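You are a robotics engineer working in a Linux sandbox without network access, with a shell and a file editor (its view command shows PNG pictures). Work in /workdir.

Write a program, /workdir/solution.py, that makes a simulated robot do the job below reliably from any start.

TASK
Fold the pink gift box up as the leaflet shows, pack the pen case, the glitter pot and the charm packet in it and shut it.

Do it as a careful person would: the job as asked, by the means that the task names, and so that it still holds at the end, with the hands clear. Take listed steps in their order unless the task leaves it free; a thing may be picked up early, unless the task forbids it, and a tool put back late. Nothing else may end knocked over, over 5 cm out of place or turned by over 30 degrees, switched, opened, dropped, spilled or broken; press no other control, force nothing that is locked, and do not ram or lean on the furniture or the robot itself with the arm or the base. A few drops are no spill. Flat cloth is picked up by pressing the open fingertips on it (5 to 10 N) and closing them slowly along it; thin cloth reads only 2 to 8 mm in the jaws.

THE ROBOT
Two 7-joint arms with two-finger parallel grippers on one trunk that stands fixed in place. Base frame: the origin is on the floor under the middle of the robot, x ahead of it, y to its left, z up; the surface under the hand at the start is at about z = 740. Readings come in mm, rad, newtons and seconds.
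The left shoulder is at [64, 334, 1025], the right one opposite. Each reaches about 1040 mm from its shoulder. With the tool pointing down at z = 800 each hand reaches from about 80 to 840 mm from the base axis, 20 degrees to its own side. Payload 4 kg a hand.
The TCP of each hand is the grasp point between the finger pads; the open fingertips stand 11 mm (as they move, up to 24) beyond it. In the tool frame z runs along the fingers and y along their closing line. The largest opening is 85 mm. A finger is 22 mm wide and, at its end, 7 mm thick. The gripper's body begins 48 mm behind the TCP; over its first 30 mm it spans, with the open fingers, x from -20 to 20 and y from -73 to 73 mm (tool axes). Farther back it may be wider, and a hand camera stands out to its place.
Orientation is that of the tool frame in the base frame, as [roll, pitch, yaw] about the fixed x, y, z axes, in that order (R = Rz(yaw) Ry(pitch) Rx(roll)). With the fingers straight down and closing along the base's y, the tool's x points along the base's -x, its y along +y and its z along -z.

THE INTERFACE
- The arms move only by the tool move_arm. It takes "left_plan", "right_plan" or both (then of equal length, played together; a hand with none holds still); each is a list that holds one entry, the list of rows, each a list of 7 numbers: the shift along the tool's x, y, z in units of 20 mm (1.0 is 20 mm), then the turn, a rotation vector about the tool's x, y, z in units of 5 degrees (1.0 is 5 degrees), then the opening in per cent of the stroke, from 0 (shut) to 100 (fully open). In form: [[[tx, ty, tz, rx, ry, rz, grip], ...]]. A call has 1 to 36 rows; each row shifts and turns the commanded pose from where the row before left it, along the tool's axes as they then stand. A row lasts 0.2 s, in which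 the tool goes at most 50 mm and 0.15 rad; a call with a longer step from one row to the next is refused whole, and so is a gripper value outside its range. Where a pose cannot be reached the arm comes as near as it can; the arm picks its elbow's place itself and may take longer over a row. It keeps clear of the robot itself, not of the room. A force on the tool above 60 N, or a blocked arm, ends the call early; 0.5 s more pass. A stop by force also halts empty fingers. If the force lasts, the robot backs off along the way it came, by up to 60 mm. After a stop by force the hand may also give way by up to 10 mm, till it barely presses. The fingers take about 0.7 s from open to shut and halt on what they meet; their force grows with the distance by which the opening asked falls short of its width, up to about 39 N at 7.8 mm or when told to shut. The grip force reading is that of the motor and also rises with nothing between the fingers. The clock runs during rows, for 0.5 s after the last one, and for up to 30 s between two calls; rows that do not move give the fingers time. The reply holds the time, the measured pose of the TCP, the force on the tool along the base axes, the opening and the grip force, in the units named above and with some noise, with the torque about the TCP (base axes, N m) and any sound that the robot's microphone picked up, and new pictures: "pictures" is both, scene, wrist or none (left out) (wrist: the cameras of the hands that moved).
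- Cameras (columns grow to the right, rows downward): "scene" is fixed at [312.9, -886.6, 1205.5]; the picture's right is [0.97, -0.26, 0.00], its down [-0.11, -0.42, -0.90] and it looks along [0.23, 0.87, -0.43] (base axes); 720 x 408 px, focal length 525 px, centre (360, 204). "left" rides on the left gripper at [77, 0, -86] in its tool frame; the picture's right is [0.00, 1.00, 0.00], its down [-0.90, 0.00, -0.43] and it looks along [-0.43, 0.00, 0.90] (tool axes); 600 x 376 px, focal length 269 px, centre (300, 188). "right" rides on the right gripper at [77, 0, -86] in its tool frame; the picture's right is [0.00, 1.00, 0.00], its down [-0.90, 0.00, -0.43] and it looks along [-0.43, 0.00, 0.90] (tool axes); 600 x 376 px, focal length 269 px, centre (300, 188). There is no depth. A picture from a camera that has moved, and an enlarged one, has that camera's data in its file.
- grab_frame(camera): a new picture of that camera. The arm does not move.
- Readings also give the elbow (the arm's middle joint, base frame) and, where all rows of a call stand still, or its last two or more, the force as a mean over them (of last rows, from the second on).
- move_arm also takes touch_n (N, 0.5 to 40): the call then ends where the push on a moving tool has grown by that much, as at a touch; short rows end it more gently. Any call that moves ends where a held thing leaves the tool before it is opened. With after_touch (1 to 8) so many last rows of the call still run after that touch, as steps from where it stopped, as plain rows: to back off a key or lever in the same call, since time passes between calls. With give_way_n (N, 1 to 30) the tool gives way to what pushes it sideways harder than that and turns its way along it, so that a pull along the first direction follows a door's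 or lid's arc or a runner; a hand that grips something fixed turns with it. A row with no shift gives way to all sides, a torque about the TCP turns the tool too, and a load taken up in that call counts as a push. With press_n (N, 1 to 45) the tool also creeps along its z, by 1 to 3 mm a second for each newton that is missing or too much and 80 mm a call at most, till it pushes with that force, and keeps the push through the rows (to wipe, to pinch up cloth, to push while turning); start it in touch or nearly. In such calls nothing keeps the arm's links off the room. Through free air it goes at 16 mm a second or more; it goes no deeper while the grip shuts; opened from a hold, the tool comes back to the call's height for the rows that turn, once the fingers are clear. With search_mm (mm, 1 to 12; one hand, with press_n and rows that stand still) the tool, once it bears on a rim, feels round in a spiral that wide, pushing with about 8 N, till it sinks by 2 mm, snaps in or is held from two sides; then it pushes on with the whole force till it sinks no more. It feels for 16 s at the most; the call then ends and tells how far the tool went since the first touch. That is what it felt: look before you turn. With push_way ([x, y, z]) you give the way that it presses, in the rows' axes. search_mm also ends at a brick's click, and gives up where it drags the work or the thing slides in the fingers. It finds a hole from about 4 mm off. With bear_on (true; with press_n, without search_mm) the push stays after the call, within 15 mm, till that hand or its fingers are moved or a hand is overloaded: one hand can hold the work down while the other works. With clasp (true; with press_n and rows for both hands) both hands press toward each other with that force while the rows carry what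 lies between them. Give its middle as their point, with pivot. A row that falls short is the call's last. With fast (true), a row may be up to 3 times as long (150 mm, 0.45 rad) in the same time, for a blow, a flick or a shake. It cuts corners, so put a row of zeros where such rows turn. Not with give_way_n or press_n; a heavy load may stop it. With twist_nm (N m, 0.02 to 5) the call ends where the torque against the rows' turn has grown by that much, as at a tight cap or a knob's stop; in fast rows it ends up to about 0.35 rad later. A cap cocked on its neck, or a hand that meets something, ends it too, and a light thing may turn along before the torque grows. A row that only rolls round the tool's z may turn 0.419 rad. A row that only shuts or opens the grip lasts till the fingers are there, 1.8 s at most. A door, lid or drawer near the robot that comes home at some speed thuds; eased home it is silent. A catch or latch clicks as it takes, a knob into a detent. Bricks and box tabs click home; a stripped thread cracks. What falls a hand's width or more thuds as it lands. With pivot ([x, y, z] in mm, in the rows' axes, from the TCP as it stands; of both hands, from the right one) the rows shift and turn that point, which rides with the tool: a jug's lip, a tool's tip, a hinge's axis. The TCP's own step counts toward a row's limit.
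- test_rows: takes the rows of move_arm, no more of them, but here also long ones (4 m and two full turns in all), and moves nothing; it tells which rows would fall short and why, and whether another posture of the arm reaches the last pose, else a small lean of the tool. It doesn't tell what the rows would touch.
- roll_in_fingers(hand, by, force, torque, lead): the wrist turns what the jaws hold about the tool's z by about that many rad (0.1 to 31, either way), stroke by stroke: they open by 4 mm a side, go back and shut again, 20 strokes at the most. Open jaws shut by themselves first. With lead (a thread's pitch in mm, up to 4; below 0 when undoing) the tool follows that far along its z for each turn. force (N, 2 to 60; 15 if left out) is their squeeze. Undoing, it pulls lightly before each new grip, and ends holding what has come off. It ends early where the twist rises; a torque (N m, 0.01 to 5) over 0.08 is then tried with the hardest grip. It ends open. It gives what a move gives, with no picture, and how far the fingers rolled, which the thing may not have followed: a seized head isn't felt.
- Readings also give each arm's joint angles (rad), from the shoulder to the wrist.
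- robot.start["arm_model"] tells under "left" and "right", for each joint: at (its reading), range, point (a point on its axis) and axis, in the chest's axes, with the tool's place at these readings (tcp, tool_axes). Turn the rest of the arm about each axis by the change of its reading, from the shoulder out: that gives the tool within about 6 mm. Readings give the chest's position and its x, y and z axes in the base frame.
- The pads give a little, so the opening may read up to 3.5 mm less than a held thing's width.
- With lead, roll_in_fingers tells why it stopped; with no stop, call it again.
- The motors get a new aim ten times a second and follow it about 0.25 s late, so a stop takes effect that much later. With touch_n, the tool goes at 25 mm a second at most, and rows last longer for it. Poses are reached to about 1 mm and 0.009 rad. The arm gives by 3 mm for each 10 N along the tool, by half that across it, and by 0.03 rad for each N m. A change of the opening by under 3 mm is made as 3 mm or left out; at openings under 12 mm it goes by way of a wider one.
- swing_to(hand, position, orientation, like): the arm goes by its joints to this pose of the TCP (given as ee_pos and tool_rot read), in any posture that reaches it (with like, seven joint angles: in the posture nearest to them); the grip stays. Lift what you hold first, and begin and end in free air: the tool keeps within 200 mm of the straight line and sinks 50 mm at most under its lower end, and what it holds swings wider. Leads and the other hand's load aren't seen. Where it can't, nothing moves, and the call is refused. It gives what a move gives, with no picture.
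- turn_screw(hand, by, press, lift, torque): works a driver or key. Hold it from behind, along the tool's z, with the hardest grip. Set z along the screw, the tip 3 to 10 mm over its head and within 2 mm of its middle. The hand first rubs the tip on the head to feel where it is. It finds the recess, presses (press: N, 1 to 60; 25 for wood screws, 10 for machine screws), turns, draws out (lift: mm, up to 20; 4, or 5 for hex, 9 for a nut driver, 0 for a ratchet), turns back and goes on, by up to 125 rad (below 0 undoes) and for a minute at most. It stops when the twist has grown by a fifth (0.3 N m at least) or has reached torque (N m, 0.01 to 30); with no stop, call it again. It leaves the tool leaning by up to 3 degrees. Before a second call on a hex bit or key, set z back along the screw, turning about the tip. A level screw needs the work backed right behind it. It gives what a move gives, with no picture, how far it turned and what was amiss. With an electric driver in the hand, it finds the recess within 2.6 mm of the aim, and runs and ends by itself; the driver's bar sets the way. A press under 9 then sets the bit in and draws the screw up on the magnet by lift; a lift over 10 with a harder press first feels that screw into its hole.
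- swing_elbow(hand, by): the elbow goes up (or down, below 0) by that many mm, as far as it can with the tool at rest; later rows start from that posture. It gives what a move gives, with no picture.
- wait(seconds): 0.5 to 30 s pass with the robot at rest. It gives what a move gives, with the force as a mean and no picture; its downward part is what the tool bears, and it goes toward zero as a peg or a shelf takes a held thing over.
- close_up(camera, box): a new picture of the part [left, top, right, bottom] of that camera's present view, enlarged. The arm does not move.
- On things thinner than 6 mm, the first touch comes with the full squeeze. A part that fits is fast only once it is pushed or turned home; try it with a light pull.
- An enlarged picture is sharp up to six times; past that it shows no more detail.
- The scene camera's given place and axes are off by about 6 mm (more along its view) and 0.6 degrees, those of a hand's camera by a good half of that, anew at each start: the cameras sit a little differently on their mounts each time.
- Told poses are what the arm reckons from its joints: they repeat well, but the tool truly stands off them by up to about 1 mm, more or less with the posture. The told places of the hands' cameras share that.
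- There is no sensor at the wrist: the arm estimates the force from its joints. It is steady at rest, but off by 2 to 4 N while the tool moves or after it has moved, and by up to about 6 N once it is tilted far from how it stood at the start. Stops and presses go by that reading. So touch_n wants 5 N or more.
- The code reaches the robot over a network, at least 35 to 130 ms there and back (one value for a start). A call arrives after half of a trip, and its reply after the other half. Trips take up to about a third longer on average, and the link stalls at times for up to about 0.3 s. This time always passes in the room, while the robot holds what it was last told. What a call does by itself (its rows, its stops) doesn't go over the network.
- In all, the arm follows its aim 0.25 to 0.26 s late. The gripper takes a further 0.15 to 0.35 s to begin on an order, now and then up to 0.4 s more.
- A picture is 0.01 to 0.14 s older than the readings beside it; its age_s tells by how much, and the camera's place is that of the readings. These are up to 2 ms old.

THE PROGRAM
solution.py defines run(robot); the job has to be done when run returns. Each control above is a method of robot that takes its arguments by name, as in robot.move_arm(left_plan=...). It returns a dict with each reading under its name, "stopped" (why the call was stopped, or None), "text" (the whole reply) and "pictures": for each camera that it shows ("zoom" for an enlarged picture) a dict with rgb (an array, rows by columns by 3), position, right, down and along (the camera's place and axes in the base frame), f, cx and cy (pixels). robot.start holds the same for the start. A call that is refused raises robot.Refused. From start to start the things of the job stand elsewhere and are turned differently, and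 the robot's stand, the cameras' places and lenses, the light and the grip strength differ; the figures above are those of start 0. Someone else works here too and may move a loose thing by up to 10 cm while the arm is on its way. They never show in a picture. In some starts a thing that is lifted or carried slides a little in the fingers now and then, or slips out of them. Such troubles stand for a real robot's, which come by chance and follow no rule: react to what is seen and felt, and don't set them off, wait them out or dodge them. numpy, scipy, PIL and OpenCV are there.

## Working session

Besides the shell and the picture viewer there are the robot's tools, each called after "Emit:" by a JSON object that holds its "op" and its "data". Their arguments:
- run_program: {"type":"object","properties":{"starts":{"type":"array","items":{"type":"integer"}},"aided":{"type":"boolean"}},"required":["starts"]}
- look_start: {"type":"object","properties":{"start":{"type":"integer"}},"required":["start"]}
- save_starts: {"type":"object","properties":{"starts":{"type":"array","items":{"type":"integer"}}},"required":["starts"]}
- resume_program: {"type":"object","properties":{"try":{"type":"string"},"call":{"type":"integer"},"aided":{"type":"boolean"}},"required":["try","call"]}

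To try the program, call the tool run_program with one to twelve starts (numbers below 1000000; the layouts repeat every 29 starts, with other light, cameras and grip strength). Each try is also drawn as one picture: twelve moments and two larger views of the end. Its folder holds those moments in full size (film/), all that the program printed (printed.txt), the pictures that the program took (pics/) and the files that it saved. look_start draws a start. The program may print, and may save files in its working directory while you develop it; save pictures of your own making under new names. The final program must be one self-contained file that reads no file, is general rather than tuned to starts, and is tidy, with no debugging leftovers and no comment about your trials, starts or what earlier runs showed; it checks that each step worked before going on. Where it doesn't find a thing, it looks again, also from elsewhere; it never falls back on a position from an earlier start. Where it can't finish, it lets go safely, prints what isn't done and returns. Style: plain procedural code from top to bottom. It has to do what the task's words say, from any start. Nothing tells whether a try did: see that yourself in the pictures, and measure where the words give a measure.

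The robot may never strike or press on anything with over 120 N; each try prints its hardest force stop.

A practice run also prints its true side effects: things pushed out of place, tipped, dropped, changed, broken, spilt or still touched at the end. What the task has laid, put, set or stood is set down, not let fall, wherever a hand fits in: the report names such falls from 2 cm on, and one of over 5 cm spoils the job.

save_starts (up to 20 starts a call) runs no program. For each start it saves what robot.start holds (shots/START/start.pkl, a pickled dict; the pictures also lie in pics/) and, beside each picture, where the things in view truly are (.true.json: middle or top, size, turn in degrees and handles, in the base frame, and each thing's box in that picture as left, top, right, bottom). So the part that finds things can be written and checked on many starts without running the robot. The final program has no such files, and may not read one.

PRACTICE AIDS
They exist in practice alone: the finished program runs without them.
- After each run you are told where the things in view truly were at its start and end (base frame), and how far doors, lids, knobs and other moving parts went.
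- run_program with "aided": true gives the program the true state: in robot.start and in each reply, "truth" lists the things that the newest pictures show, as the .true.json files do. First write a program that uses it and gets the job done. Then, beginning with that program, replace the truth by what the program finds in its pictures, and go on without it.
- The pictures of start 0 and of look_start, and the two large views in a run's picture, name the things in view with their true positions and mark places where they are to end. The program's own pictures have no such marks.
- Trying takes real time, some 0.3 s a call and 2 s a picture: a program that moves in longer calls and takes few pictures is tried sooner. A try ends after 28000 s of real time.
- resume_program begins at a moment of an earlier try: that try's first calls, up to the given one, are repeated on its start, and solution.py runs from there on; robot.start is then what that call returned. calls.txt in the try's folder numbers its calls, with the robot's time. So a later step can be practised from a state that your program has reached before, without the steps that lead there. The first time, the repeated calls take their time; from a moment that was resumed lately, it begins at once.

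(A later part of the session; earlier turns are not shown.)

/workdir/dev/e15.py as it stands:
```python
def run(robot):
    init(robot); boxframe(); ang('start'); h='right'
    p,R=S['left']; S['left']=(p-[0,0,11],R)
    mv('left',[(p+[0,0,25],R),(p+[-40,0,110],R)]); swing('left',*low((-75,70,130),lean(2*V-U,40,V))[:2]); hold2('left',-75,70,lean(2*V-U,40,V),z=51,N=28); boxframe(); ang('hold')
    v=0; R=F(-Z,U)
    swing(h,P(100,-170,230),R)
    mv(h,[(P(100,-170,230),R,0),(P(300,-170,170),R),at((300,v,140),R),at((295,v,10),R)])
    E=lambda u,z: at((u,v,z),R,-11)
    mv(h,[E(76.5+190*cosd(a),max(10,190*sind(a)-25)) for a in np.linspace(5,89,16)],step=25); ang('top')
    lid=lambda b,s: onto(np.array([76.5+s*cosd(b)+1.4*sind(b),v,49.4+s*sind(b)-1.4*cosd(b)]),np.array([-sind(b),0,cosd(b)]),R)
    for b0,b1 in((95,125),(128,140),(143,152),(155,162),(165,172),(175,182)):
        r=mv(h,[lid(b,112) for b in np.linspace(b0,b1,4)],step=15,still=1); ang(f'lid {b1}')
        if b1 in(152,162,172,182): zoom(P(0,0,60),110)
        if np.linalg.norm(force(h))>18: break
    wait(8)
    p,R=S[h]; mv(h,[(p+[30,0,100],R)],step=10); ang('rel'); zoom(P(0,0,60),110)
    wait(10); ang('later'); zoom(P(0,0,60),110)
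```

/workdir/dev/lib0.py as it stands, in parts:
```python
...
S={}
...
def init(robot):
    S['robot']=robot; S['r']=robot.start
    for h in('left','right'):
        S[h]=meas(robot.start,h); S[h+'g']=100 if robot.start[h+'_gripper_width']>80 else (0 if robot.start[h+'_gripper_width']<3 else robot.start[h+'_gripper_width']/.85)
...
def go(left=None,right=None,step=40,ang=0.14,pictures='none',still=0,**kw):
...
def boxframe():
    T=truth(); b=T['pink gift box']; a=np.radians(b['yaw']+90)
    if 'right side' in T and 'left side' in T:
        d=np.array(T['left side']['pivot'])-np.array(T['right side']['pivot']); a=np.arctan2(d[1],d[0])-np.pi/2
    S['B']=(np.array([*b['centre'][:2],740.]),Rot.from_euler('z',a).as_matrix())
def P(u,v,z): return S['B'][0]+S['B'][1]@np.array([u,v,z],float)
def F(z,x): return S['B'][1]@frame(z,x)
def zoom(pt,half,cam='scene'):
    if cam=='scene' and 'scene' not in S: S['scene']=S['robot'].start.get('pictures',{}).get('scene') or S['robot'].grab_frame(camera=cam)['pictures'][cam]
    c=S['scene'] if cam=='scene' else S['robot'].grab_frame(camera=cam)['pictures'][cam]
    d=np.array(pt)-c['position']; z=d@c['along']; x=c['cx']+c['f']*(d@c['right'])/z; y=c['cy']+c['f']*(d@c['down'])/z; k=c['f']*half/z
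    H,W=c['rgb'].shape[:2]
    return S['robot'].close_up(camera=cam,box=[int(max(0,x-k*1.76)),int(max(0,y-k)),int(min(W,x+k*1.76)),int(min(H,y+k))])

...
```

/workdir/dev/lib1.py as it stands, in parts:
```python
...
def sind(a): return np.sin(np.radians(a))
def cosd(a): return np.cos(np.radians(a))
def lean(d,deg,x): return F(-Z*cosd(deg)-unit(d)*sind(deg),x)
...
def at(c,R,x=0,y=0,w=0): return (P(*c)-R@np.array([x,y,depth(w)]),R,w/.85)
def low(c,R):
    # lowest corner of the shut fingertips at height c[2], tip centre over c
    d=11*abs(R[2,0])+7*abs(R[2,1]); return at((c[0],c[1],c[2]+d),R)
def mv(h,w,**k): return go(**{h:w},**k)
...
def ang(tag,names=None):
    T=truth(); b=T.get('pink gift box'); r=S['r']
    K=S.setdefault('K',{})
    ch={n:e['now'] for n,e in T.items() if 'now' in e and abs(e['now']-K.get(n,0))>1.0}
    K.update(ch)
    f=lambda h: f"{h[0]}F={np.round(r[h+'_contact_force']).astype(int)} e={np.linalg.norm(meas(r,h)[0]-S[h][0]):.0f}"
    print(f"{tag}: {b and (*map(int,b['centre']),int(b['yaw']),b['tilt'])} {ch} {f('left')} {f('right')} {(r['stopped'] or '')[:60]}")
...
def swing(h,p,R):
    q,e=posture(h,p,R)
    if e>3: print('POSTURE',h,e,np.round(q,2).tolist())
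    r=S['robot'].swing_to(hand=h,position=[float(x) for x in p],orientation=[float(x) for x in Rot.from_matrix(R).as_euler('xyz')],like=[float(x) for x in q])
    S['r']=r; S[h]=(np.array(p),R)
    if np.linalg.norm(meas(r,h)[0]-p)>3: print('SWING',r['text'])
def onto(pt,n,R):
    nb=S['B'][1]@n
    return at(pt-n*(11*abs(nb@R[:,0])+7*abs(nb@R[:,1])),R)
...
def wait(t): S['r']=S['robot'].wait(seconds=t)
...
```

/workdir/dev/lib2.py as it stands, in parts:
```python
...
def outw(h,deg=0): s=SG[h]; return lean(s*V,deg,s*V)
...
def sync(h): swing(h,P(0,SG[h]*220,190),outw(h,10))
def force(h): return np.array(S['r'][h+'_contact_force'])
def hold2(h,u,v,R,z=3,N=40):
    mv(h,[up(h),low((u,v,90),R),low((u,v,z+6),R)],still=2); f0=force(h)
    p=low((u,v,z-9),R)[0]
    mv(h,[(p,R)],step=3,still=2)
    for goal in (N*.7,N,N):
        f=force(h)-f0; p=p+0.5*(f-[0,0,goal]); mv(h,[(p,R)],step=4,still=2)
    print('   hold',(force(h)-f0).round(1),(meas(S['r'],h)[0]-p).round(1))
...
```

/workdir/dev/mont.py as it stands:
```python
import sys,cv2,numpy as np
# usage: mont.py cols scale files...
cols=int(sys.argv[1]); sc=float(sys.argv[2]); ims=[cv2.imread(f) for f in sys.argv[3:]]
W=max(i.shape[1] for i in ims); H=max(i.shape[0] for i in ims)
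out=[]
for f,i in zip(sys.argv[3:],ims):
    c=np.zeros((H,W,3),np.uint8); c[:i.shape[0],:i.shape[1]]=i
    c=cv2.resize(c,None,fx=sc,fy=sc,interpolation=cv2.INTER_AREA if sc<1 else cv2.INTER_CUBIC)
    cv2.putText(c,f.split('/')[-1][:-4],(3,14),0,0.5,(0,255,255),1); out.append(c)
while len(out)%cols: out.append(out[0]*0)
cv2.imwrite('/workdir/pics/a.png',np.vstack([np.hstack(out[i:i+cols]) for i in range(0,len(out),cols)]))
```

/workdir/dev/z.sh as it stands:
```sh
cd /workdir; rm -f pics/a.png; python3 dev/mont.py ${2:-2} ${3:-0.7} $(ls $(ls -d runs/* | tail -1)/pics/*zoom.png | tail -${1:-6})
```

Emit:
{"op": "resume_program", "data": {"try": "031_start12", "call": 155, "aided": true}}

```text
start 12: the program crashed; ended at 441 s after 2 calls; force stops 0; side effects: none; picture: runs/032_start12/film.png
truly, at the start (base frame, mm): pink gift box middle [439.0, -52.0, 741.0], turned -94.0 degrees; pen case middle [464.0, 223.0, 749.0], turned -73.0 degrees; pink gift box inside top [441.0, -52.0, 743.0], turned -94.0 degrees; glitter pot middle [401.0, -352.0, 750.0], turned -89.0 degrees; charm packet middle [472.0, -328.0, 749.0], turned -71.0 degrees; pink gift box left side middle [448.0, 63.0, 741.0], turned to 0.0 degrees (shut 90.0, open 0.0); pink gift box left back ear middle [547.0, 56.0, 741.0], turned to 0.0 degrees (shut 90.0, open 0.0); pink gift box left front ear middle [345.0, 70.0, 741.0], turned to -0.0 degrees (shut 90.0, open 0.0); pink gift box back wall middle [540.0, -60.0, 741.0], turned to -0.0 degrees (shut 90.0, open 0.0); pink gift box front wall middle [339.0, -45.0, 741.0], turned to -0.0 degrees (shut 90.0, open 0.0); pink gift box wall top middle [311.0, -43.0, 741.0], turned to -0.0 degrees (shut 90.0, open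 0.0); pink gift box left lid wing middle [646.0, 38.0, 741.0], turned to 0.0 degrees (shut 90.0, open 0.0); pink gift box inner wall middle [284.0, -41.0, 741.0], turned to 0.0 degrees (shut 90.0, open 0.0); pink gift box lid middle [635.0, -67.0, 741.0], turned to 0.0 degrees (shut 90.0, open 0.0); pink gift box right back ear middle [531.0, -175.0, 741.0], turned to 0.0 degrees (shut 90.0, open 0.0); pink gift box right side middle [431.0, -168.0, 741.0], turned to 0.0 degrees (shut 90.0, open 0.0)
truly, at the end (base frame, mm): pink gift box middle [374.0, -46.0, 741.0], turned -92.0 degrees; pen case middle [464.0, 223.0, 749.0], turned -73.0 degrees; pink gift box inside top [375.0, -46.0, 743.0], turned -92.0 degrees; glitter pot middle [401.0, -352.0, 750.0], turned -89.0 degrees; charm packet middle [472.0, -328.0, 749.0], turned -71.0 degrees; pink gift box wall top middle [300.0, -43.0, 789.0], turned to 93.7 degrees (shut 90.0, open 0.0); pink gift box inner wall middle [304.0, -43.0, 765.0], turned to 85.5 degrees (shut 90.0, open 0.0); pink gift box front wall middle [297.0, -43.0, 766.0], turned to 89.4 degrees (shut 90.0, open 0.0); pink gift box left side middle [377.0, 46.0, 766.0], turned to 90.5 degrees (shut 90.0, open 0.0); pink gift box right back ear middle [444.0, -112.0, 765.0], turned to 91.7 degrees (shut 90.0, open 0.0); pink gift box right side middle [371.0, -137.0, 766.0], turned to 90.5 degrees (shut 90.0, open 0.0); pink gift box right lid wing middle [553.0, -139.0, 806.0], turned to 90.1 degrees (shut 90.0, open 0.0); pink gift box left back ear middle [448.0, 16.0, 765.0], turned to 92.6 degrees (shut 90.0, open 0.0); pink gift box back wall middle [472.0, -49.0, 751.0], turned to 23.7 degrees (shut 90.0, open 0.0); pink gift box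 lid middle [560.0, -52.0, 788.0], turned to -1.3 degrees (shut 90.0, open 0.0); pink gift box lid flap middle [615.0, -54.0, 831.0], turned to 103.0 degrees (shut 90.0, open 0.0)
truly, parts that move: pink gift box left side turns from 90 (shut) to 0 (open) degrees: 0 at the start, 0 to 90.5 on the way, 90.5 at the end; pink gift box left back ear turns from 90 (shut) to 0 (open) degrees: 0 at the start, 0 to 92.6 on the way, 92.6 at the end; pink gift box left front ear turns from 90 (shut) to 0 (open) degrees: -0 at the start, -0 to -0 on the way, -0 at the end; pink gift box back wall turns from 90 (shut) to 0 (open) degrees: -0 at the start, -0 to 66.9 on the way, 23.7 at the end; pink gift box front wall turns from 90 (shut) to 0 (open) degrees: -0 at the start, -0 to 89.4 on the way, 89.4 at the end; pink gift box wall top turns from 90 (shut) to 0 (open) degrees: -0 at the start, -0 to 93.7 on the way, 93.7 at the end; pink gift box left lid wing turns from 90 (shut) to 0 (open) degrees: 0 at the start, 0 to 89.2 on the way, 89.2 at the end; pink gift box inner wall turns from 90 (shut) to 0 (open) degrees: 0 at the start, 0 to 85.5 on the way, 85.5 at the end
start: (374, -46, 741, -92, 0) {'left side': 90.5, 'inner wall': 85.5, 'front wall': 89.4, 'wall top': 93.7, 'left back ear': 92.6, 'back wall': 23.7, 'right side': 90.5, 'right back ear': 91.7, 'right lid wing': 90.1, 'lid': -1.3, 'left lid wing': 89.2} lF=[-1  0 26] e=0 rF=[-1 -2  0] e=0 
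POSTURE left 13.82063105924654 [-0.14, 0.35, -0.93, 2.53, -3.05, 0.21, 0.95]
Traceback (most recent call last):
  File "solution.py", line 261, in run
    mv('left',[(p+[0,0,25],R),(p+[-40,0,110],R)]); swing('left',*low((-75,70,130),lean(2*V-U,40,V))[:2]); hold2('left',-75,70,lean(2*V-U,40,V),z=51,N=28); boxframe(); ang('hold')
                                                   ~~~~~^^^^^^^^^^^^^^^^^^^^^^^^^^^^^^^^^^^^^^^^^^^^^^^^
  File "solution.py", line 150, in swing
    r=S['robot'].swing_to(hand=h,position=[float(x) for x in p],orientation=[float(x) for x in Rot.from_matrix(R).as_euler('xyz')],like=[float(x) for x in q])
Refused: it found no way there; nothing moved
```

```bash
bash /workdir/dev/z.sh 6
```

```text
ls: cannot access 'runs/032_start12/pics/*zoom.png': No such file or directory
Traceback (most recent call last):
  File "/workdir/dev/mont.py", line 4, in <module>
    W=max(i.shape[1] for i in ims); H=max(i.shape[0] for i in ims)
ValueError: max() iterable argument is empty
```

View /workdir/pics/a.png

```text
The path /workdir/pics/a.png does not exist. Please provide a valid path.
```

```bash
cd /workdir; python3 - <<'E'
s=open('dev/e15.py').read()
s=s.replace("swing('left',*low((-75,70,130),lean(2*V-U,40,V))[:2]); hold2('left',-75,70,lean(2*V-U,40,V),z=51,N=28)","R=lean(-U,12,-U); swing('left',*low((-83,20,130),R)[:2]); hold2('left',-83,20,R,z=49,N=25)")
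open('dev/e15.py','w').write(s)
E
cat dev/lib0.py dev/lib1.py dev/lib2.py dev/e15.py > solution.py
```

```text
(no output)
```

Emit:
{"op": "resume_program", "data": {"try": "031_start12", "call": 155, "aided": true}}

```text
start 12: the program ran to its end; ended at 503 s after 24 calls; force stops 0; side effects: order box roll is still touched; picture: runs/033_start12/film.png
truly, at the start (base frame, mm): pink gift box middle [439.0, -52.0, 741.0], turned -94.0 degrees; pen case middle [464.0, 223.0, 749.0], turned -73.0 degrees; pink gift box inside top [441.0, -52.0, 743.0], turned -94.0 degrees; glitter pot middle [401.0, -352.0, 750.0], turned -89.0 degrees; charm packet middle [472.0, -328.0, 749.0], turned -71.0 degrees; pink gift box left side middle [448.0, 63.0, 741.0], turned to 0.0 degrees (shut 90.0, open 0.0); pink gift box left back ear middle [547.0, 56.0, 741.0], turned to 0.0 degrees (shut 90.0, open 0.0); pink gift box left front ear middle [345.0, 70.0, 741.0], turned to -0.0 degrees (shut 90.0, open 0.0); pink gift box back wall middle [540.0, -60.0, 741.0], turned to -0.0 degrees (shut 90.0, open 0.0); pink gift box front wall middle [339.0, -45.0, 741.0], turned to -0.0 degrees (shut 90.0, open 0.0); pink gift box wall top middle [311.0, -43.0, 741.0], turned to -0.0 degrees (shut 90.0, open 0.0); pink gift box left lid wing middle [646.0, 38.0, 741.0], turned to 0.0 degrees (shut 90.0, open 0.0); pink gift box inner wall middle [284.0, -41.0, 741.0], turned to 0.0 degrees (shut 90.0, open 0.0); pink gift box lid middle [635.0, -67.0, 741.0], turned to 0.0 degrees (shut 90.0, open 0.0); pink gift box right back ear middle [531.0, -175.0, 741.0], turned to 0.0 degrees (shut 90.0, open 0.0); pink gift box right side middle [431.0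, -168.0, 741.0], turned to 0.0 degrees (shut 90.0, open 0.0)
truly, at the end (base frame, mm): pink gift box middle [373.0, -45.0, 741.0], turned -92.0 degrees; pen case middle [464.0, 223.0, 749.0], turned -73.0 degrees; pink gift box inside top [375.0, -45.0, 743.0], turned -92.0 degrees; glitter pot middle [401.0, -352.0, 750.0], turned -89.0 degrees; charm packet middle [472.0, -328.0, 749.0], turned -71.0 degrees; pink gift box wall top middle [300.0, -42.0, 789.0], turned to 93.8 degrees (shut 90.0, open 0.0); pink gift box front wall middle [297.0, -42.0, 766.0], turned to 89.9 degrees (shut 90.0, open 0.0); pink gift box inner wall middle [304.0, -43.0, 765.0], turned to 85.3 degrees (shut 90.0, open 0.0); pink gift box right front ear middle [298.0, -104.0, 765.0], turned to 89.6 degrees (shut 90.0, open 0.0); pink gift box lid flap middle [471.0, -49.0, 916.0], turned to 102.9 degrees (shut 90.0, open 0.0); pink gift box left side middle [377.0, 46.0, 766.0], turned to 90.5 degrees (shut 90.0, open 0.0); pink gift box lid middle [486.0, -49.0, 849.0], turned to 39.1 degrees (shut 90.0, open 0.0); pink gift box right side middle [370.0, -136.0, 766.0], turned to 90.5 degrees (shut 90.0, open 0.0); pink gift box left lid wing middle [472.0, 39.0, 853.0], turned to 89.1 degrees (shut 90.0, open 0.0); pink gift box right lid wing middle [465.0, -136.0, 853.0], turned to 90.0 degrees (shut 90.0, open 0.0); pink gift box left back ear middle [448.0, 16.0, 765.0], turned to 92.6 degrees (shut 90.0, open 0.0)
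truly, parts that move: pink gift box left side turns from 90 (shut) to 0 (open) degrees: 0 at the start, 0 to 90.5 on the way, 90.5 at the end; pink gift box left back ear turns from 90 (shut) to 0 (open) degrees: 0 at the start, 0 to 92.6 on the way, 92.6 at the end; pink gift box left front ear turns from 90 (shut) to 0 (open) degrees: -0 at the start, -0 to -0 on the way, -0 at the end; pink gift box back wall turns from 90 (shut) to 0 (open) degrees: -0 at the start, -0 to 90.6 on the way, 90.6 at the end; pink gift box front wall turns from 90 (shut) to 0 (open) degrees: -0 at the start, -0 to 90.5 on the way, 89.9 at the end; pink gift box wall top turns from 90 (shut) to 0 (open) degrees: -0 at the start, -0 to 93.8 on the way, 93.8 at the end; pink gift box left lid wing turns from 90 (shut) to 0 (open) degrees: 0 at the start, 0 to 89.2 on the way, 89.1 at the end; pink gift box inner wall turns from 90 (shut) to 0 (open) degrees: 0 at the start, 0 to 85.5 on the way, 85.3 at the end
start: (374, -46, 741, -92, 0) {'left side': 90.5, 'inner wall': 85.5, 'front wall': 89.4, 'wall top': 93.7, 'left back ear': 92.6, 'back wall': 23.7, 'right side': 90.5, 'right back ear': 91.7, 'right lid wing': 90.1, 'lid': -1.3, 'left lid wing': 89.2} lF=[-1  0 26] e=0 rF=[-1 -2  0] e=0 
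   hold [-0.4  0.8 23. ] [ 1.9 -4.8 12.3]
hold: (374, -46, 741, -92, 0) {'lid flap': 103.0} lF=[ 0  3 24] e=13 rF=[-2  0  0] e=1 
top: (374, -46, 743, -92, 1) {'lid': 8.6, 'back wall': 82.3} lF=[-1  3 24] e=13 rF=[ 2 -1 -1] e=1 
lid 125: (374, -46, 744, -92, 2) {'front wall': 90.5, 'lid': 32.9, 'back wall': 90.6} lF=[-2  3 25] e=13 rF=[ 0 -2  2] e=1 
lid 140: (374, -46, 744, -92, 2) {'lid': 48.7} lF=[-1  3 25] e=13 rF=[0 0 2] e=1 
lid 152: (374, -46, 743, -92, 1) {'lid': 61.2} lF=[ 0  2 25] e=13 rF=[1 0 0] e=1 
lid 162: (374, -46, 743, -92, 1) {'front wall': 89.4, 'lid': 69.3} lF=[-2  2 25] e=13 rF=[ 3 -2  9] e=4 
lid 172: (373, -46, 747, -92, 5) {'lid': 70.8, 'right front ear': 89.6} lF=[-5  2 25] e=12 rF=[ 4 -7 46] e=23 
rel: (373, -45, 741, -92, 0) {'lid': 39.1} lF=[-1  3 25] e=13 rF=[0 0 0] e=0 
later: (373, -45, 742, -92, 0) {} lF=[-1  3 25] e=13 rF=[0 0 0] e=0
```

```bash
bash /workdir/dev/z.sh 6
```

```text
(no output)
```

View /workdir/pics/a.png

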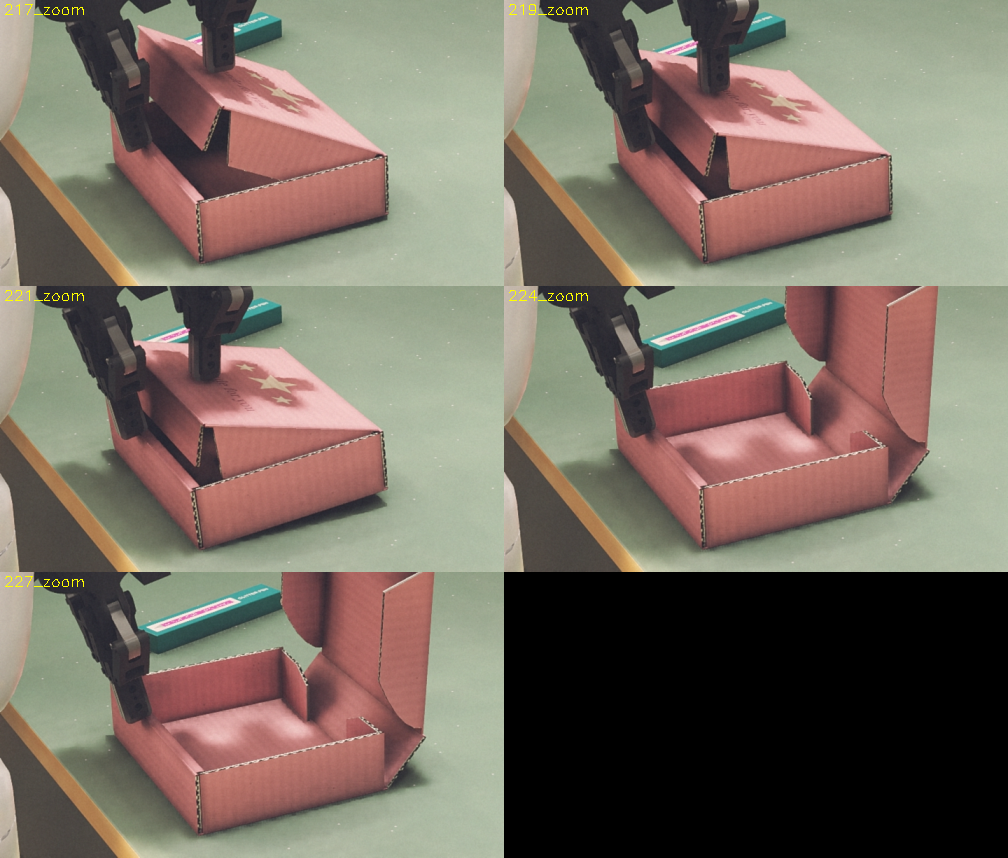

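```bash
cd /workdir; python3 - <<'E'
s=open('dev/e15.py').read()
s=s.replace("(-83,20,130)","(-83,45,130)").replace("'left',-83,20,","'left',-83,45,").replace("v=0; R=F(-Z,U)","v=-35; R=lean(-V,10,U)")
open('dev/e15.py','w').write(s)
E
cat dev/lib0.py dev/lib1.py dev/lib2.py dev/e15.py > solution.py
```

```text
(no output)
```

Emit:
{"op": "resume_program", "data": {"try": "031_start12", "call": 155, "aided": true}}

```text
start 12: the program ran to its end; ended at 505 s after 26 calls; force stops 0; side effects: order box roll is still touched; order box lid is still touched; picture: runs/034_start12/film.png
truly, at the start (base frame, mm): pink gift box middle [439.0, -52.0, 741.0], turned -94.0 degrees; pen case middle [464.0, 223.0, 749.0], turned -73.0 degrees; pink gift box inside top [441.0, -52.0, 743.0], turned -94.0 degrees; glitter pot middle [401.0, -352.0, 750.0], turned -89.0 degrees; charm packet middle [472.0, -328.0, 749.0], turned -71.0 degrees; pink gift box left side middle [448.0, 63.0, 741.0], turned to 0.0 degrees (shut 90.0, open 0.0); pink gift box left back ear middle [547.0, 56.0, 741.0], turned to 0.0 degrees (shut 90.0, open 0.0); pink gift box left front ear middle [345.0, 70.0, 741.0], turned to -0.0 degrees (shut 90.0, open 0.0); pink gift box back wall middle [540.0, -60.0, 741.0], turned to -0.0 degrees (shut 90.0, open 0.0); pink gift box front wall middle [339.0, -45.0, 741.0], turned to -0.0 degrees (shut 90.0, open 0.0); pink gift box wall top middle [311.0, -43.0, 741.0], turned to -0.0 degrees (shut 90.0, open 0.0); pink gift box left lid wing middle [646.0, 38.0, 741.0], turned to 0.0 degrees (shut 90.0, open 0.0); pink gift box inner wall middle [284.0, -41.0, 741.0], turned to 0.0 degrees (shut 90.0, open 0.0);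 pink gift box lid middle [635.0, -67.0, 741.0], turned to 0.0 degrees (shut 90.0, open 0.0); pink gift box right back ear middle [531.0, -175.0, 741.0], turned to 0.0 degrees (shut 90.0, open 0.0); pink gift box right side middle [431.0, -168.0, 741.0], turned to 0.0 degrees (shut 90.0, open 0.0)
truly, at the end (base frame, mm): pink gift box middle [374.0, -47.0, 742.0], turned -92.0 degrees; pen case middle [464.0, 223.0, 749.0], turned -73.0 degrees; pink gift box inside top [375.0, -47.0, 743.0], turned -92.0 degrees; glitter pot middle [401.0, -352.0, 750.0], turned -89.0 degrees; charm packet middle [472.0, -328.0, 749.0], turned -71.0 degrees; pink gift box wall top middle [300.0, -44.0, 789.0], turned to 93.7 degrees (shut 90.0, open 0.0); pink gift box lid flap middle [347.0, -46.0, 870.0], turned to 102.7 degrees (shut 90.0, open 0.0); pink gift box front wall middle [297.0, -44.0, 766.0], turned to 89.5 degrees (shut 90.0, open 0.0); pink gift box inner wall middle [304.0, -44.0, 765.0], turned to 85.4 degrees (shut 90.0, open 0.0); pink gift box lid middle [409.0, -48.0, 838.0], turned to 59.2 degrees (shut 90.0, open 0.0); pink gift box right lid wing middle [391.0, -135.0, 827.0], turned to 90.0 degrees (shut 90.0, open 0.0); pink gift box left side middle [377.0, 44.0, 766.0], turned to 90.5 degrees (shut 90.0, open 0.0); pink gift box left lid wing middle [397.0, 40.0, 827.0], turned to 89.0 degrees (shut 90.0, open 0.0); pink gift box right front ear middle [298.0, -106.0, 765.0], turned to 89.9 degrees (shut 90.0, open 0.0); pink gift box right side middle [370.0, -138.0, 766.0], turned to 90.5 degrees (shut 90.0, open 0.0); pink gift box left back ear middle [450.0, 15.0, 766.0], turned to 89.2 degrees (shut 90.0, open 0.0)
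truly, parts that move: pink gift box left side turns from 90 (shut) to 0 (open) degrees: 0 at the start, 0 to 90.5 on the way, 90.5 at the end; pink gift box left back ear turns from 90 (shut) to 0 (open) degrees: 0 at the start, 0 to 92.6 on the way, 89.2 at the end; pink gift box left front ear turns from 90 (shut) to 0 (open) degrees: -0 at the start, -0 to -0 on the way, -0 at the end; pink gift box back wall turns from 90 (shut) to 0 (open) degrees: -0 at the start, -0 to 90.6 on the way, 90.6 at the end; pink gift box front wall turns from 90 (shut) to 0 (open) degrees: -0 at the start, -0 to 90.5 on the way, 89.5 at the end; pink gift box wall top turns from 90 (shut) to 0 (open) degrees: -0 at the start, -0 to 93.7 on the way, 93.7 at the end; pink gift box left lid wing turns from 90 (shut) to 0 (open) degrees: 0 at the start, 0 to 89.2 on the way, 89 at the end; pink gift box inner wall turns from 90 (shut) to 0 (open) degrees: 0 at the start, 0 to 85.5 on the way, 85.4 at the end
start: (374, -46, 741, -92, 0) {'left side': 90.5, 'inner wall': 85.5, 'front wall': 89.4, 'wall top': 93.7, 'left back ear': 92.6, 'back wall': 23.7, 'right side': 90.5, 'right back ear': 91.7, 'right lid wing': 90.1, 'lid': -1.3, 'left lid wing': 89.2} lF=[-1  0 26] e=0 rF=[-1 -2  0] e=0 
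   hold [-1.   1.3 25.7] [ 2.9 -3.2 11.3]
hold: (374, -46, 742, -92, 0) {'lid flap': 103.0} lF=[-1  4 27] e=12 rF=[-1 -1 -2] e=1 
top: (374, -46, 743, -92, 2) {'lid': 8.6, 'back wall': 81.9} lF=[-2  4 26] e=12 rF=[ 2  0 -1] e=1 
lid 125: (374, -46, 745, -92, 3) {'front wall': 90.5, 'lid': 32.1, 'back wall': 90.6} lF=[-3  4 27] e=12 rF=[ 1 -1  2] e=0 
lid 140: (374, -46, 744, -92, 2) {'lid': 48.3} lF=[-2  4 27] e=12 rF=[ 2 -1  2] e=0 
lid 152: (374, -46, 743, -92, 1) {'lid': 60.8} lF=[-1  3 27] e=12 rF=[ 2 -1  2] e=1 
lid 162: (374, -47, 742, -92, 1) {'lid': 70.7} lF=[-1  3 27] e=12 rF=[1 0 0] e=1 
lid 172: (374, -47, 742, -92, 0) {'lid': 80.9, 'right front ear': 89.9} lF=[-1  3 27] e=12 rF=[0 0 2] e=1 
lid 182: (374, -47, 742, -92, 0) {'lid': 90.8} lF=[-1  3 26] e=13 rF=[0 0 1] e=1 
rel: (374, -47, 742, -92, 0) {'lid': 59.2, 'left back ear': 89.2} lF=[-1  3 26] e=13 rF=[ 0 -1  0] e=1 
later: (374, -47, 742, -92, 0) {} lF=[-1  3 26] e=13 rF=[ 0 -1  0] e=1
```

```bash
bash /workdir/dev/z.sh 6
```

```text
(no output)
```

View /workdir/pics/a.png

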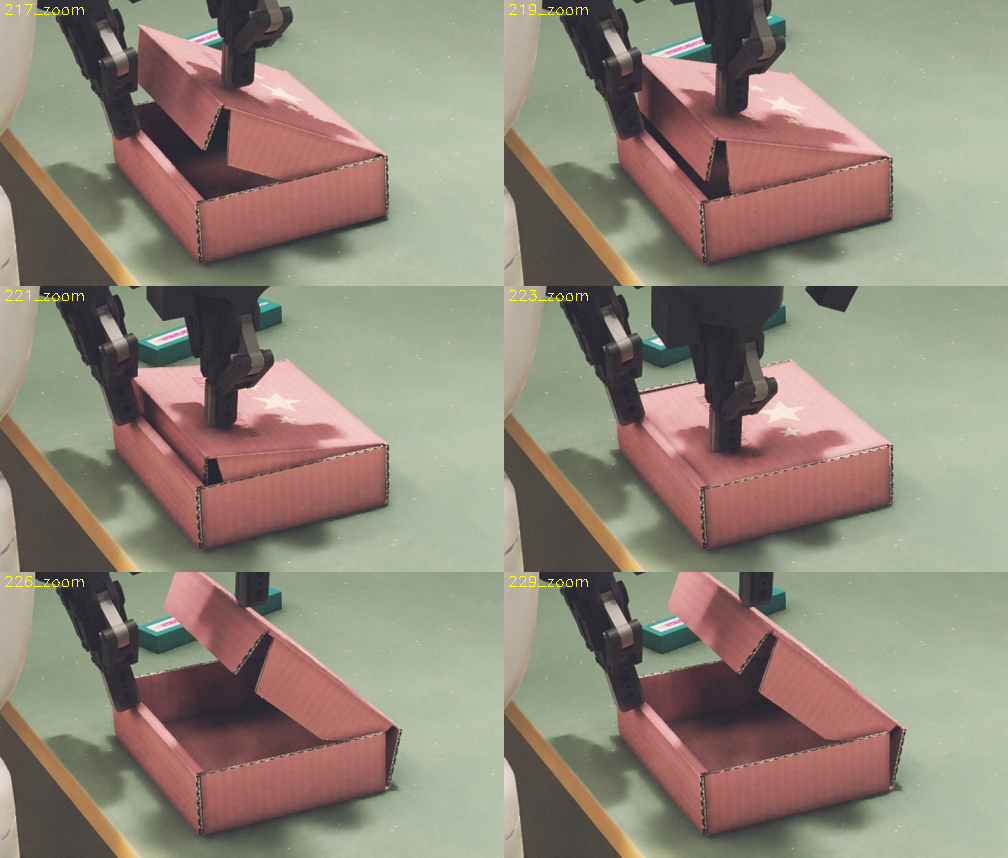

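```bash
cd /workdir
tail -14 runs/034_start12/calls.txt | tr '\n' ';'; cat > dev/e16.py <<'E'
def run(robot):
    init(robot); boxframe(); ang('start'); h='right'
    p,R=S[h]
    for d in (3,6,9,12,15,18):
        mv(h,[(p-[0,0,d],R)],step=2,still=2); ang(f'deep {d}')
        if force(h)[2]>20: break
    zoom(P(0,0,40),90); wait(10)
    for d in (0,8,16,30,60):
        mv(h,[(p+[0,0,d],R)],step=4,still=2); ang(f'up {d}')
    zoom(P(0,0,40),90)
E
cat dev/lib0.py dev/lib1.py dev/lib2.py dev/e16.py > solution.py
```

```text
168 477.9 s move_arm;169 478.0 s grab_frame;170 478.1 s close_up;171 479.7 s move_arm;172 479.7 s close_up;173 481.3 s move_arm;174 481.4 s close_up;175 483.0 s move_arm;176 483.0 s close_up;177 491.6 s wait;178 494.5 s move_arm;179 494.6 s close_up;180 505.1 s wait;181 505.2 s close_up;
```

Emit:
{"op": "resume_program", "data": {"try": "034_start12", "call": 175, "aided": true}}

```text
start 12: the program ran to its end; ended at 509 s after 14 calls; force stops 0; side effects: order box roll is still touched; order box lid is still touched; picture: runs/035_start12/film.png
truly, at the start (base frame, mm): pink gift box middle [439.0, -52.0, 741.0], turned -94.0 degrees; pen case middle [464.0, 223.0, 749.0], turned -73.0 degrees; pink gift box inside top [441.0, -52.0, 743.0], turned -94.0 degrees; glitter pot middle [401.0, -352.0, 750.0], turned -89.0 degrees; charm packet middle [472.0, -328.0, 749.0], turned -71.0 degrees; pink gift box left side middle [448.0, 63.0, 741.0], turned to 0.0 degrees (shut 90.0, open 0.0); pink gift box left back ear middle [547.0, 56.0, 741.0], turned to 0.0 degrees (shut 90.0, open 0.0); pink gift box left front ear middle [345.0, 70.0, 741.0], turned to -0.0 degrees (shut 90.0, open 0.0); pink gift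 box back wall middle [540.0, -60.0, 741.0], turned to -0.0 degrees (shut 90.0, open 0.0); pink gift box front wall middle [339.0, -45.0, 741.0], turned to -0.0 degrees (shut 90.0, open 0.0); pink gift box wall top middle [311.0, -43.0, 741.0], turned to -0.0 degrees (shut 90.0, open 0.0); pink gift box left lid wing middle [646.0, 38.0, 741.0], turned to 0.0 degrees (shut 90.0, open 0.0); pink gift box inner wall middle [284.0, -41.0, 741.0], turned to 0.0 degrees (shut 90.0, open 0.0); pink gift box lid middle [635.0, -67.0, 741.0], turned to 0.0 degrees (shut 90.0, open 0.0); pink gift box right back ear middle [531.0, -175.0, 741.0], turned to 0.0 degrees (shut 90.0, open 0.0); pink gift box right side middle [431.0, -168.0, 741.0], turned to 0.0 degrees (shut 90.0, open 0.0)
truly, at the end (base frame, mm): pink gift box middle [374.0, -46.0, 742.0], turned -92.0 degrees; pen case middle [464.0, 223.0, 749.0], turned -73.0 degrees; pink gift box inside top [376.0, -46.0, 743.0], turned -92.0 degrees; glitter pot middle [401.0, -352.0, 750.0], turned -89.0 degrees; charm packet middle [472.0, -328.0, 749.0], turned -71.0 degrees; pink gift box wall top middle [300.0, -44.0, 789.0], turned to 93.7 degrees (shut 90.0, open 0.0); pink gift box lid flap middle [320.0, -44.0, 828.0], turned to 102.7 degrees (shut 90.0, open 0.0); pink gift box front wall middle [297.0, -44.0, 766.0], turned to 89.5 degrees (shut 90.0, open 0.0); pink gift box inner wall middle [304.0, -44.0, 765.0], turned to 85.4 degrees (shut 90.0, open 0.0); pink gift box lid middle [389.0, -47.0, 819.0], turned to 71.5 degrees (shut 90.0, open 0.0); pink gift box right lid wing middle [376.0, -133.0, 803.0], turned to 90.0 degrees (shut 90.0, open 0.0); pink gift box left lid wing middle [382.0, 41.0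, 803.0], turned to 89.1 degrees (shut 90.0, open 0.0); pink gift box left side middle [377.0, 45.0, 766.0], turned to 90.5 degrees (shut 90.0, open 0.0); pink gift box right front ear middle [298.0, -106.0, 765.0], turned to 89.6 degrees (shut 90.0, open 0.0); pink gift box right side middle [371.0, -138.0, 766.0], turned to 90.5 degrees (shut 90.0, open 0.0); pink gift box right back ear middle [445.0, -113.0, 766.0], turned to 89.4 degrees (shut 90.0, open 0.0)
truly, parts that move: pink gift box left side turns from 90 (shut) to 0 (open) degrees: 0 at the start, 0 to 90.5 on the way, 90.5 at the end; pink gift box left back ear turns from 90 (shut) to 0 (open) degrees: 0 at the start, 0 to 92.6 on the way, 92.6 at the end; pink gift box left front ear turns from 90 (shut) to 0 (open) degrees: -0 at the start, -0 to -0 on the way, -0 at the end; pink gift box back wall turns from 90 (shut) to 0 (open) degrees: -0 at the start, -0 to 90.6 on the way, 90.3 at the end; pink gift box front wall turns from 90 (shut) to 0 (open) degrees: -0 at the start, -0 to 90.5 on the way, 89.5 at the end; pink gift box wall top turns from 90 (shut) to 0 (open) degrees: -0 at the start, -0 to 93.7 on the way, 93.7 at the end; pink gift box left lid wing turns from 90 (shut) to 0 (open) degrees: 0 at the start, 0 to 89.2 on the way, 89.1 at the end; pink gift box inner wall turns from 90 (shut) to 0 (open) degrees: 0 at the start, 0 to 85.5 on the way, 85.4 at the end
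start: (374, -47, 742, -92, 0) {'wall top': 93.7, 'lid': 90.8, 'front wall': 89.5, 'lid flap': 102.8, 'inner wall': 85.5, 'right lid wing': 90.0, 'right side': 90.5, 'left lid wing': 89.2, 'left side': 90.5, 'right back ear': 91.7, 'back wall': 90.6} lF=[-1  3 26] e=0 rF=[0 0 1] e=0 
deep 3: (374, -47, 742, -92, 0) {'lid': 92.4} lF=[-1  3 26] e=0 rF=[ 0 -1  1] e=0 
deep 6: (374, -47, 741, -92, 0) {} lF=[ 0  3 26] e=0 rF=[-2 -2  7] e=2 
deep 9: (374, -47, 741, -92, 0) {} lF=[ 0  3 26] e=0 rF=[-3 -3 13] e=5 
deep 12: (374, -47, 741, -92, 0) {} lF=[ 0  3 26] e=0 rF=[-4 -4 20] e=7 
deep 15: (374, -47, 741, -92, 0) {} lF=[ 0  3 26] e=0 rF=[-6 -5 27] e=10 
up 0: (374, -46, 742, -92, 0) {'right front ear': 89.6} lF=[ 0  3 26] e=0 rF=[1 0 2] e=1 
up 8: (374, -46, 742, -92, 0) {'lid': 89.9} lF=[ 0  3 26] e=0 rF=[-1  0  0] e=1 
up 16: (374, -46, 742, -92, 0) {'lid': 86.8} lF=[-1  3 26] e=0 rF=[0 0 1] e=1 
up 30: (374, -46, 742, -92, 0) {'lid': 81.7, 'right back ear': 90.1} lF=[-1  3 26] e=0 rF=[ 1 -2  0] e=1 
up 60: (374, -46, 742, -92, 0) {'lid': 71.5} lF=[-1  3 26] e=0 rF=[-1 -1  0] e=1
```

```bash
cd /workdir
cat > dev/e17.py <<'E'
def run(robot):
    init(robot); boxframe(); ang('start'); h='right'
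    p,R=S[h]; mv(h,[(p+[-5,0,0],R)],step=3); wait(5); ang('flap')
    mv(h,[(p+[25,0,-5],R),(p+[25,0,90],R)],step=10); ang('rel')
    p,R=S['left']; S['left']=(p-[0,0,27],R); mv('left',[(p+[0,0,120],R)],step=15); sync('left'); sync('right')
    hold2('left',-25,30,outw('left',20),N=25); boxframe(); ang('hold')
    R=lean(U,15,U); swing(h,P(200,-86.7,150),R)
    def W(a,w):
        b=a*76/90
        d=np.array([cosd(b),0,sind(b)]); n=np.array([-sind(b),0,cosd(b)])
        return (P(*(np.array([76.5+48*cosd(a),-86.7,1.4+48*sind(a)])+70*d+32*n)),lean(U,15-b,U),w)
    mv(h,[(P(210,-86.7,100),R,45),W(0,45)],still=1); mv(h,[W(0,0)],still=3)
    mv(h,[W(a,0) for a in np.linspace(3,70,18)],step=15); ang(f'up')
    wait(4); mv(h,[W(70,45)],still=3)
    p,R=S[h]; mv(h,[(p-70*R[:,2],R)]); ang('rel')
    v=-20; R=lean(-V,10,U)
    mv(h,[(P(100,-170,230),R,0),(P(310,-170,170),R),at((310,v,150),R),at((305,v,10),R)])
    E=lambda u,z: at((u,v,z),R,-11)
    arc=lambda a: E(76.5+190*cosd(a),max(10,190*sind(a)-25))
    mv(h,[arc(a) for a in np.linspace(5,98,18)],step=25); wait(8); ang('top')
    mv(h,[arc(a) for a in np.linspace(90,40,6)]+[E(235,220)],step=30); ang('rel')
    p,R=S['left']; mv('left',[(p+[0,0,25],R),(p+[-40,0,130],R)]); zoom(P(50,0,80),130)
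E
cat dev/lib0.py dev/lib1.py dev/lib2.py dev/e17.py > solution.py
```

```text
(no output)
```

Emit:
{"op": "resume_program", "data": {"try": "024_start12", "call": 135, "aided": true}}

```text
start 12: the program ran to its end; ended at 451 s after 25 calls; force stops 0; side effects: none; picture: runs/036_start12/film.png
truly, at the start (base frame, mm): pink gift box middle [439.0, -52.0, 741.0], turned -94.0 degrees; pen case middle [464.0, 223.0, 749.0], turned -73.0 degrees; pink gift box inside top [441.0, -52.0, 743.0], turned -94.0 degrees; glitter pot middle [401.0, -352.0, 750.0], turned -89.0 degrees; charm packet middle [472.0, -328.0, 749.0], turned -71.0 degrees; pink gift box left side middle [448.0, 63.0, 741.0], turned to 0.0 degrees (shut 90.0, open 0.0); pink gift box left back ear middle [547.0, 56.0, 741.0], turned to 0.0 degrees (shut 90.0, open 0.0); pink gift box left front ear middle [345.0, 70.0, 741.0], turned to -0.0 degrees (shut 90.0, open 0.0); pink gift box back wall middle [540.0, -60.0, 741.0], turned to -0.0 degrees (shut 90.0, open 0.0); pink gift box front wall middle [339.0, -45.0, 741.0], turned to -0.0 degrees (shut 90.0, open 0.0); pink gift box wall top middle [311.0, -43.0, 741.0], turned to -0.0 degrees (shut 90.0, open 0.0); pink gift box left lid wing middle [646.0, 38.0, 741.0], turned to 0.0 degrees (shut 90.0, open 0.0); pink gift box inner wall middle [284.0, -41.0, 741.0], turned to 0.0 degrees (shut 90.0, open 0.0); pink gift box lid middle [635.0, -67.0, 741.0], turned to 0.0 degrees (shut 90.0, open 0.0); pink gift box right back ear middle [531.0, -175.0, 741.0], turned to 0.0 degrees (shut 90.0, open 0.0); pink gift box right side middle [431.0, -168.0, 741.0], turned to 0.0 degrees (shut 90.0, open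 0.0)
truly, at the end (base frame, mm): pink gift box middle [373.0, -48.0, 741.0], turned -93.0 degrees; pen case middle [464.0, 223.0, 749.0], turned -73.0 degrees; pink gift box inside top [374.0, -48.0, 743.0], turned -93.0 degrees; glitter pot middle [401.0, -352.0, 750.0], turned -89.0 degrees; charm packet middle [472.0, -328.0, 749.0], turned -71.0 degrees; pink gift box lid flap middle [584.0, -57.0, 893.0], turned to 55.9 degrees (shut 90.0, open 0.0); pink gift box wall top middle [299.0, -44.0, 789.0], turned to 93.7 degrees (shut 90.0, open 0.0); pink gift box inner wall middle [303.0, -45.0, 765.0], turned to 85.5 degrees (shut 90.0, open 0.0); pink gift box front wall middle [296.0, -44.0, 766.0], turned to 89.4 degrees (shut 90.0, open 0.0); pink gift box left side middle [377.0, 44.0, 766.0], turned to 90.5 degrees (shut 90.0, open 0.0); pink gift box right front ear middle [297.0, -106.0, 765.0], turned to 89.6 degrees (shut 90.0, open 0.0); pink gift box lid middle [536.0, -55.0, 824.0], turned to 0.3 degrees (shut 90.0, open 0.0); pink gift box left back ear middle [448.0, 14.0, 765.0], turned to 92.6 degrees (shut 90.0, open 0.0); pink gift box right lid wing middle [522.0, -141.0, 839.0], turned to 90.1 degrees (shut 90.0, open 0.0); pink gift box right side middle [369.0, -139.0, 766.0], turned to 90.5 degrees (shut 90.0, open 0.0); pink gift box left lid wing middle [529.0, 33.0, 839.0], turned to 88.2 degrees (shut 90.0, open 0.0)
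truly, parts that move: pink gift box left side turns from 90 (shut) to 0 (open) degrees: 0 at the start, 0 to 90.5 on the way, 90.5 at the end; pink gift box left back ear turns from 90 (shut) to 0 (open) degrees: 0 at the start, 0 to 93 on the way, 92.6 at the end; pink gift box left front ear turns from 90 (shut) to 0 (open) degrees: -0 at the start, -0 to -0 on the way, -0 at the end; pink gift box back wall turns from 90 (shut) to 0 (open) degrees: -0 at the start, -0.2 to 90.6 on the way, 43.5 at the end; pink gift box front wall turns from 90 (shut) to 0 (open) degrees: -0 at the start, -0 to 89.4 on the way, 89.4 at the end; pink gift box wall top turns from 90 (shut) to 0 (open) degrees: -0 at the start, -0 to 93.9 on the way, 93.7 at the end; pink gift box left lid wing turns from 90 (shut) to 0 (open) degrees: 0 at the start, 0 to 149.9 on the way, 88.2 at the end; pink gift box inner wall turns from 90 (shut) to 0 (open) degrees: 0 at the start, 0 to 85.5 on the way, 85.5 at the end
start: (377, -49, 742, -92, 0) {'lid flap': 90.2, 'left lid wing': 89.2, 'right lid wing': 90.4, 'left back ear': 92.7, 'right back ear': 91.8, 'left side': 90.5, 'right side': 90.5, 'inner wall': 85.4} lF=[-1  1 38] e=0 rF=[ 3  1 -1] e=0 
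flap: (377, -49, 742, -92, 0) {'lid flap': 98.1} lF=[-1  1 38] e=0 rF=[ 3  1 -1] e=1 
rel: (377, -49, 742, -92, 0) {'lid flap': 55.7} lF=[-1  1 38] e=0 rF=[-1  0  0] e=1 
   hold [-1.2  0.2 26.4] [ 3.5 -2.6 12.3]
hold: (374, -48, 741, -92, 0) {'front wall': 89.4, 'wall top': 93.7} lF=[ 3  0 27] e=13 rF=[1 0 1] e=1 
up: (374, -48, 741, -92, 0) {'lid': -5.8, 'back wall': 65.9} lF=[ 2  0 26] e=13 rF=[ 4 -3 -1] e=3 
rel: (374, -48, 741, -92, 0) {'back wall': 22.0, 'lid': -1.5} lF=[ 2  0 26] e=13 rF=[0 0 0] e=1 
top: (373, -48, 741, -92, 0) {'lid': 11.2, 'back wall': 90.6} lF=[ 1  0 27] e=13 rF=[ 6 -3 -1] e=3 
rel: (373, -48, 741, -93, 0) {'back wall': 43.9, 'lid': 0.5} lF=[ 2 -1 27] e=13 rF=[-1 -1 -1] e=1
```

```bash
cd /workdir; tail -2 runs/036_start12/calls.txt; cat > dev/e18.py <<'E'
from scipy.spatial.transform import Slerp
def mix(A,B,k): return Slerp([0,1],Rot.from_matrix([A,B]))(np.clip(k,0,1)).as_matrix()
def run(robot):
    init(robot); boxframe(); ang('start'); h='right'; o='left'; v=0
    RB=lean(-U,12,-U); swing(o,*low((-83,v,130),RB)[:2]); hold2(o,-83,v,RB,z=49,N=22); boxframe(); ang('hold')
    R0=lean(-V,10,U); swing(h,P(250,v,220),R0)
    lam=28; R1=lean(U,lam,-V)
    E=lambda u,z: at((u,v,z),R0,-11)
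    mv(h,[E(76.5+190*cosd(a),190*sind(a)-25) for a in np.linspace(28,89,10)],step=25); ang('top')
    def lid(b,s,R): return onto(np.array([76.5+s*cosd(b)+1.4*sind(b),v,49.4+s*sind(b)-1.4*cosd(b)]),np.array([-sind(b),0,cosd(b)]),R)
    mv(h,[lid(b,np.interp(b,[105,138],[112,80]),mix(R0,R1,(b-105)/33)) for b in np.linspace(95,138,16)],step=15,still=1); ang('138')
    sy=np.sign(R1[:,1]@S['B'][1]@-U)
    def claw(b,w,u=None):
        u=78-83.5*cosd(lam) if u is None else u
        return at((u,v,49.4+(u-76.5)*sind(b)/cosd(b)-1.4/cosd(b)),R1,0,sy*(w/2+3.5),w)
    p,R=S[o]; mv(o,[(p+[0,0,16],R),at((-100,v,60),RB,-11),at((-100,v,105),RB,-11)],step=10)
    mv(h,[claw(b,w,u) for b,w,u in zip(np.linspace(140,150,6),np.linspace(10,80,6),np.linspace(13,10,6))],still=3); ang('claw')
    mv(h,[claw(154,80,8),claw(158,80)],step=5,still=1); ang('158'); zoom(P(0,0,60),110)
    def flap(b,t,l=26): return at((76.5+143*cosd(b)+l*cosd(t)+1.4*sind(t),v,49.4+143*sind(b)+l*sind(t)-1.4*cosd(t)),RB,-11)
    for t0,t1 in ((200,235),(241,255),(260,274)):
        mv(o,[flap(158,t) for t in np.linspace(t0,t1,5)],step=10,still=1); ang(f'flap {t1}')
    zoom(P(0,0,60),110)
    go(left=[flap(b,274) for b in (160,162,164,166,167)],right=[claw(b,80) for b in (160,162,164,166,167)],still=1); ang('167'); zoom(P(0,0,60),110)
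    p,R=S[o]; mv(o,[(p+[-25,0,5],R),(p+[-40,0,80],R)],step=10); ang('B off')
    for b in (175,182,186):
        mv(h,[claw(b,80)],step=3,still=1); ang(f'lid {b}')
    zoom(P(0,0,60),110); wait(8)
    p,R=S[h]; mv(h,[(p+[5,0,8],R),(p+[30,0,100],R)],step=6); ang('rel'); zoom(P(0,0,60),110)
    wait(20); ang('later'); zoom(P(0,0,60),110)
E
cat dev/lib0.py dev/lib1.py dev/lib2.py dev/e18.py > solution.py
```

```text
159 450.8 s grab_frame
160 450.9 s close_up
```

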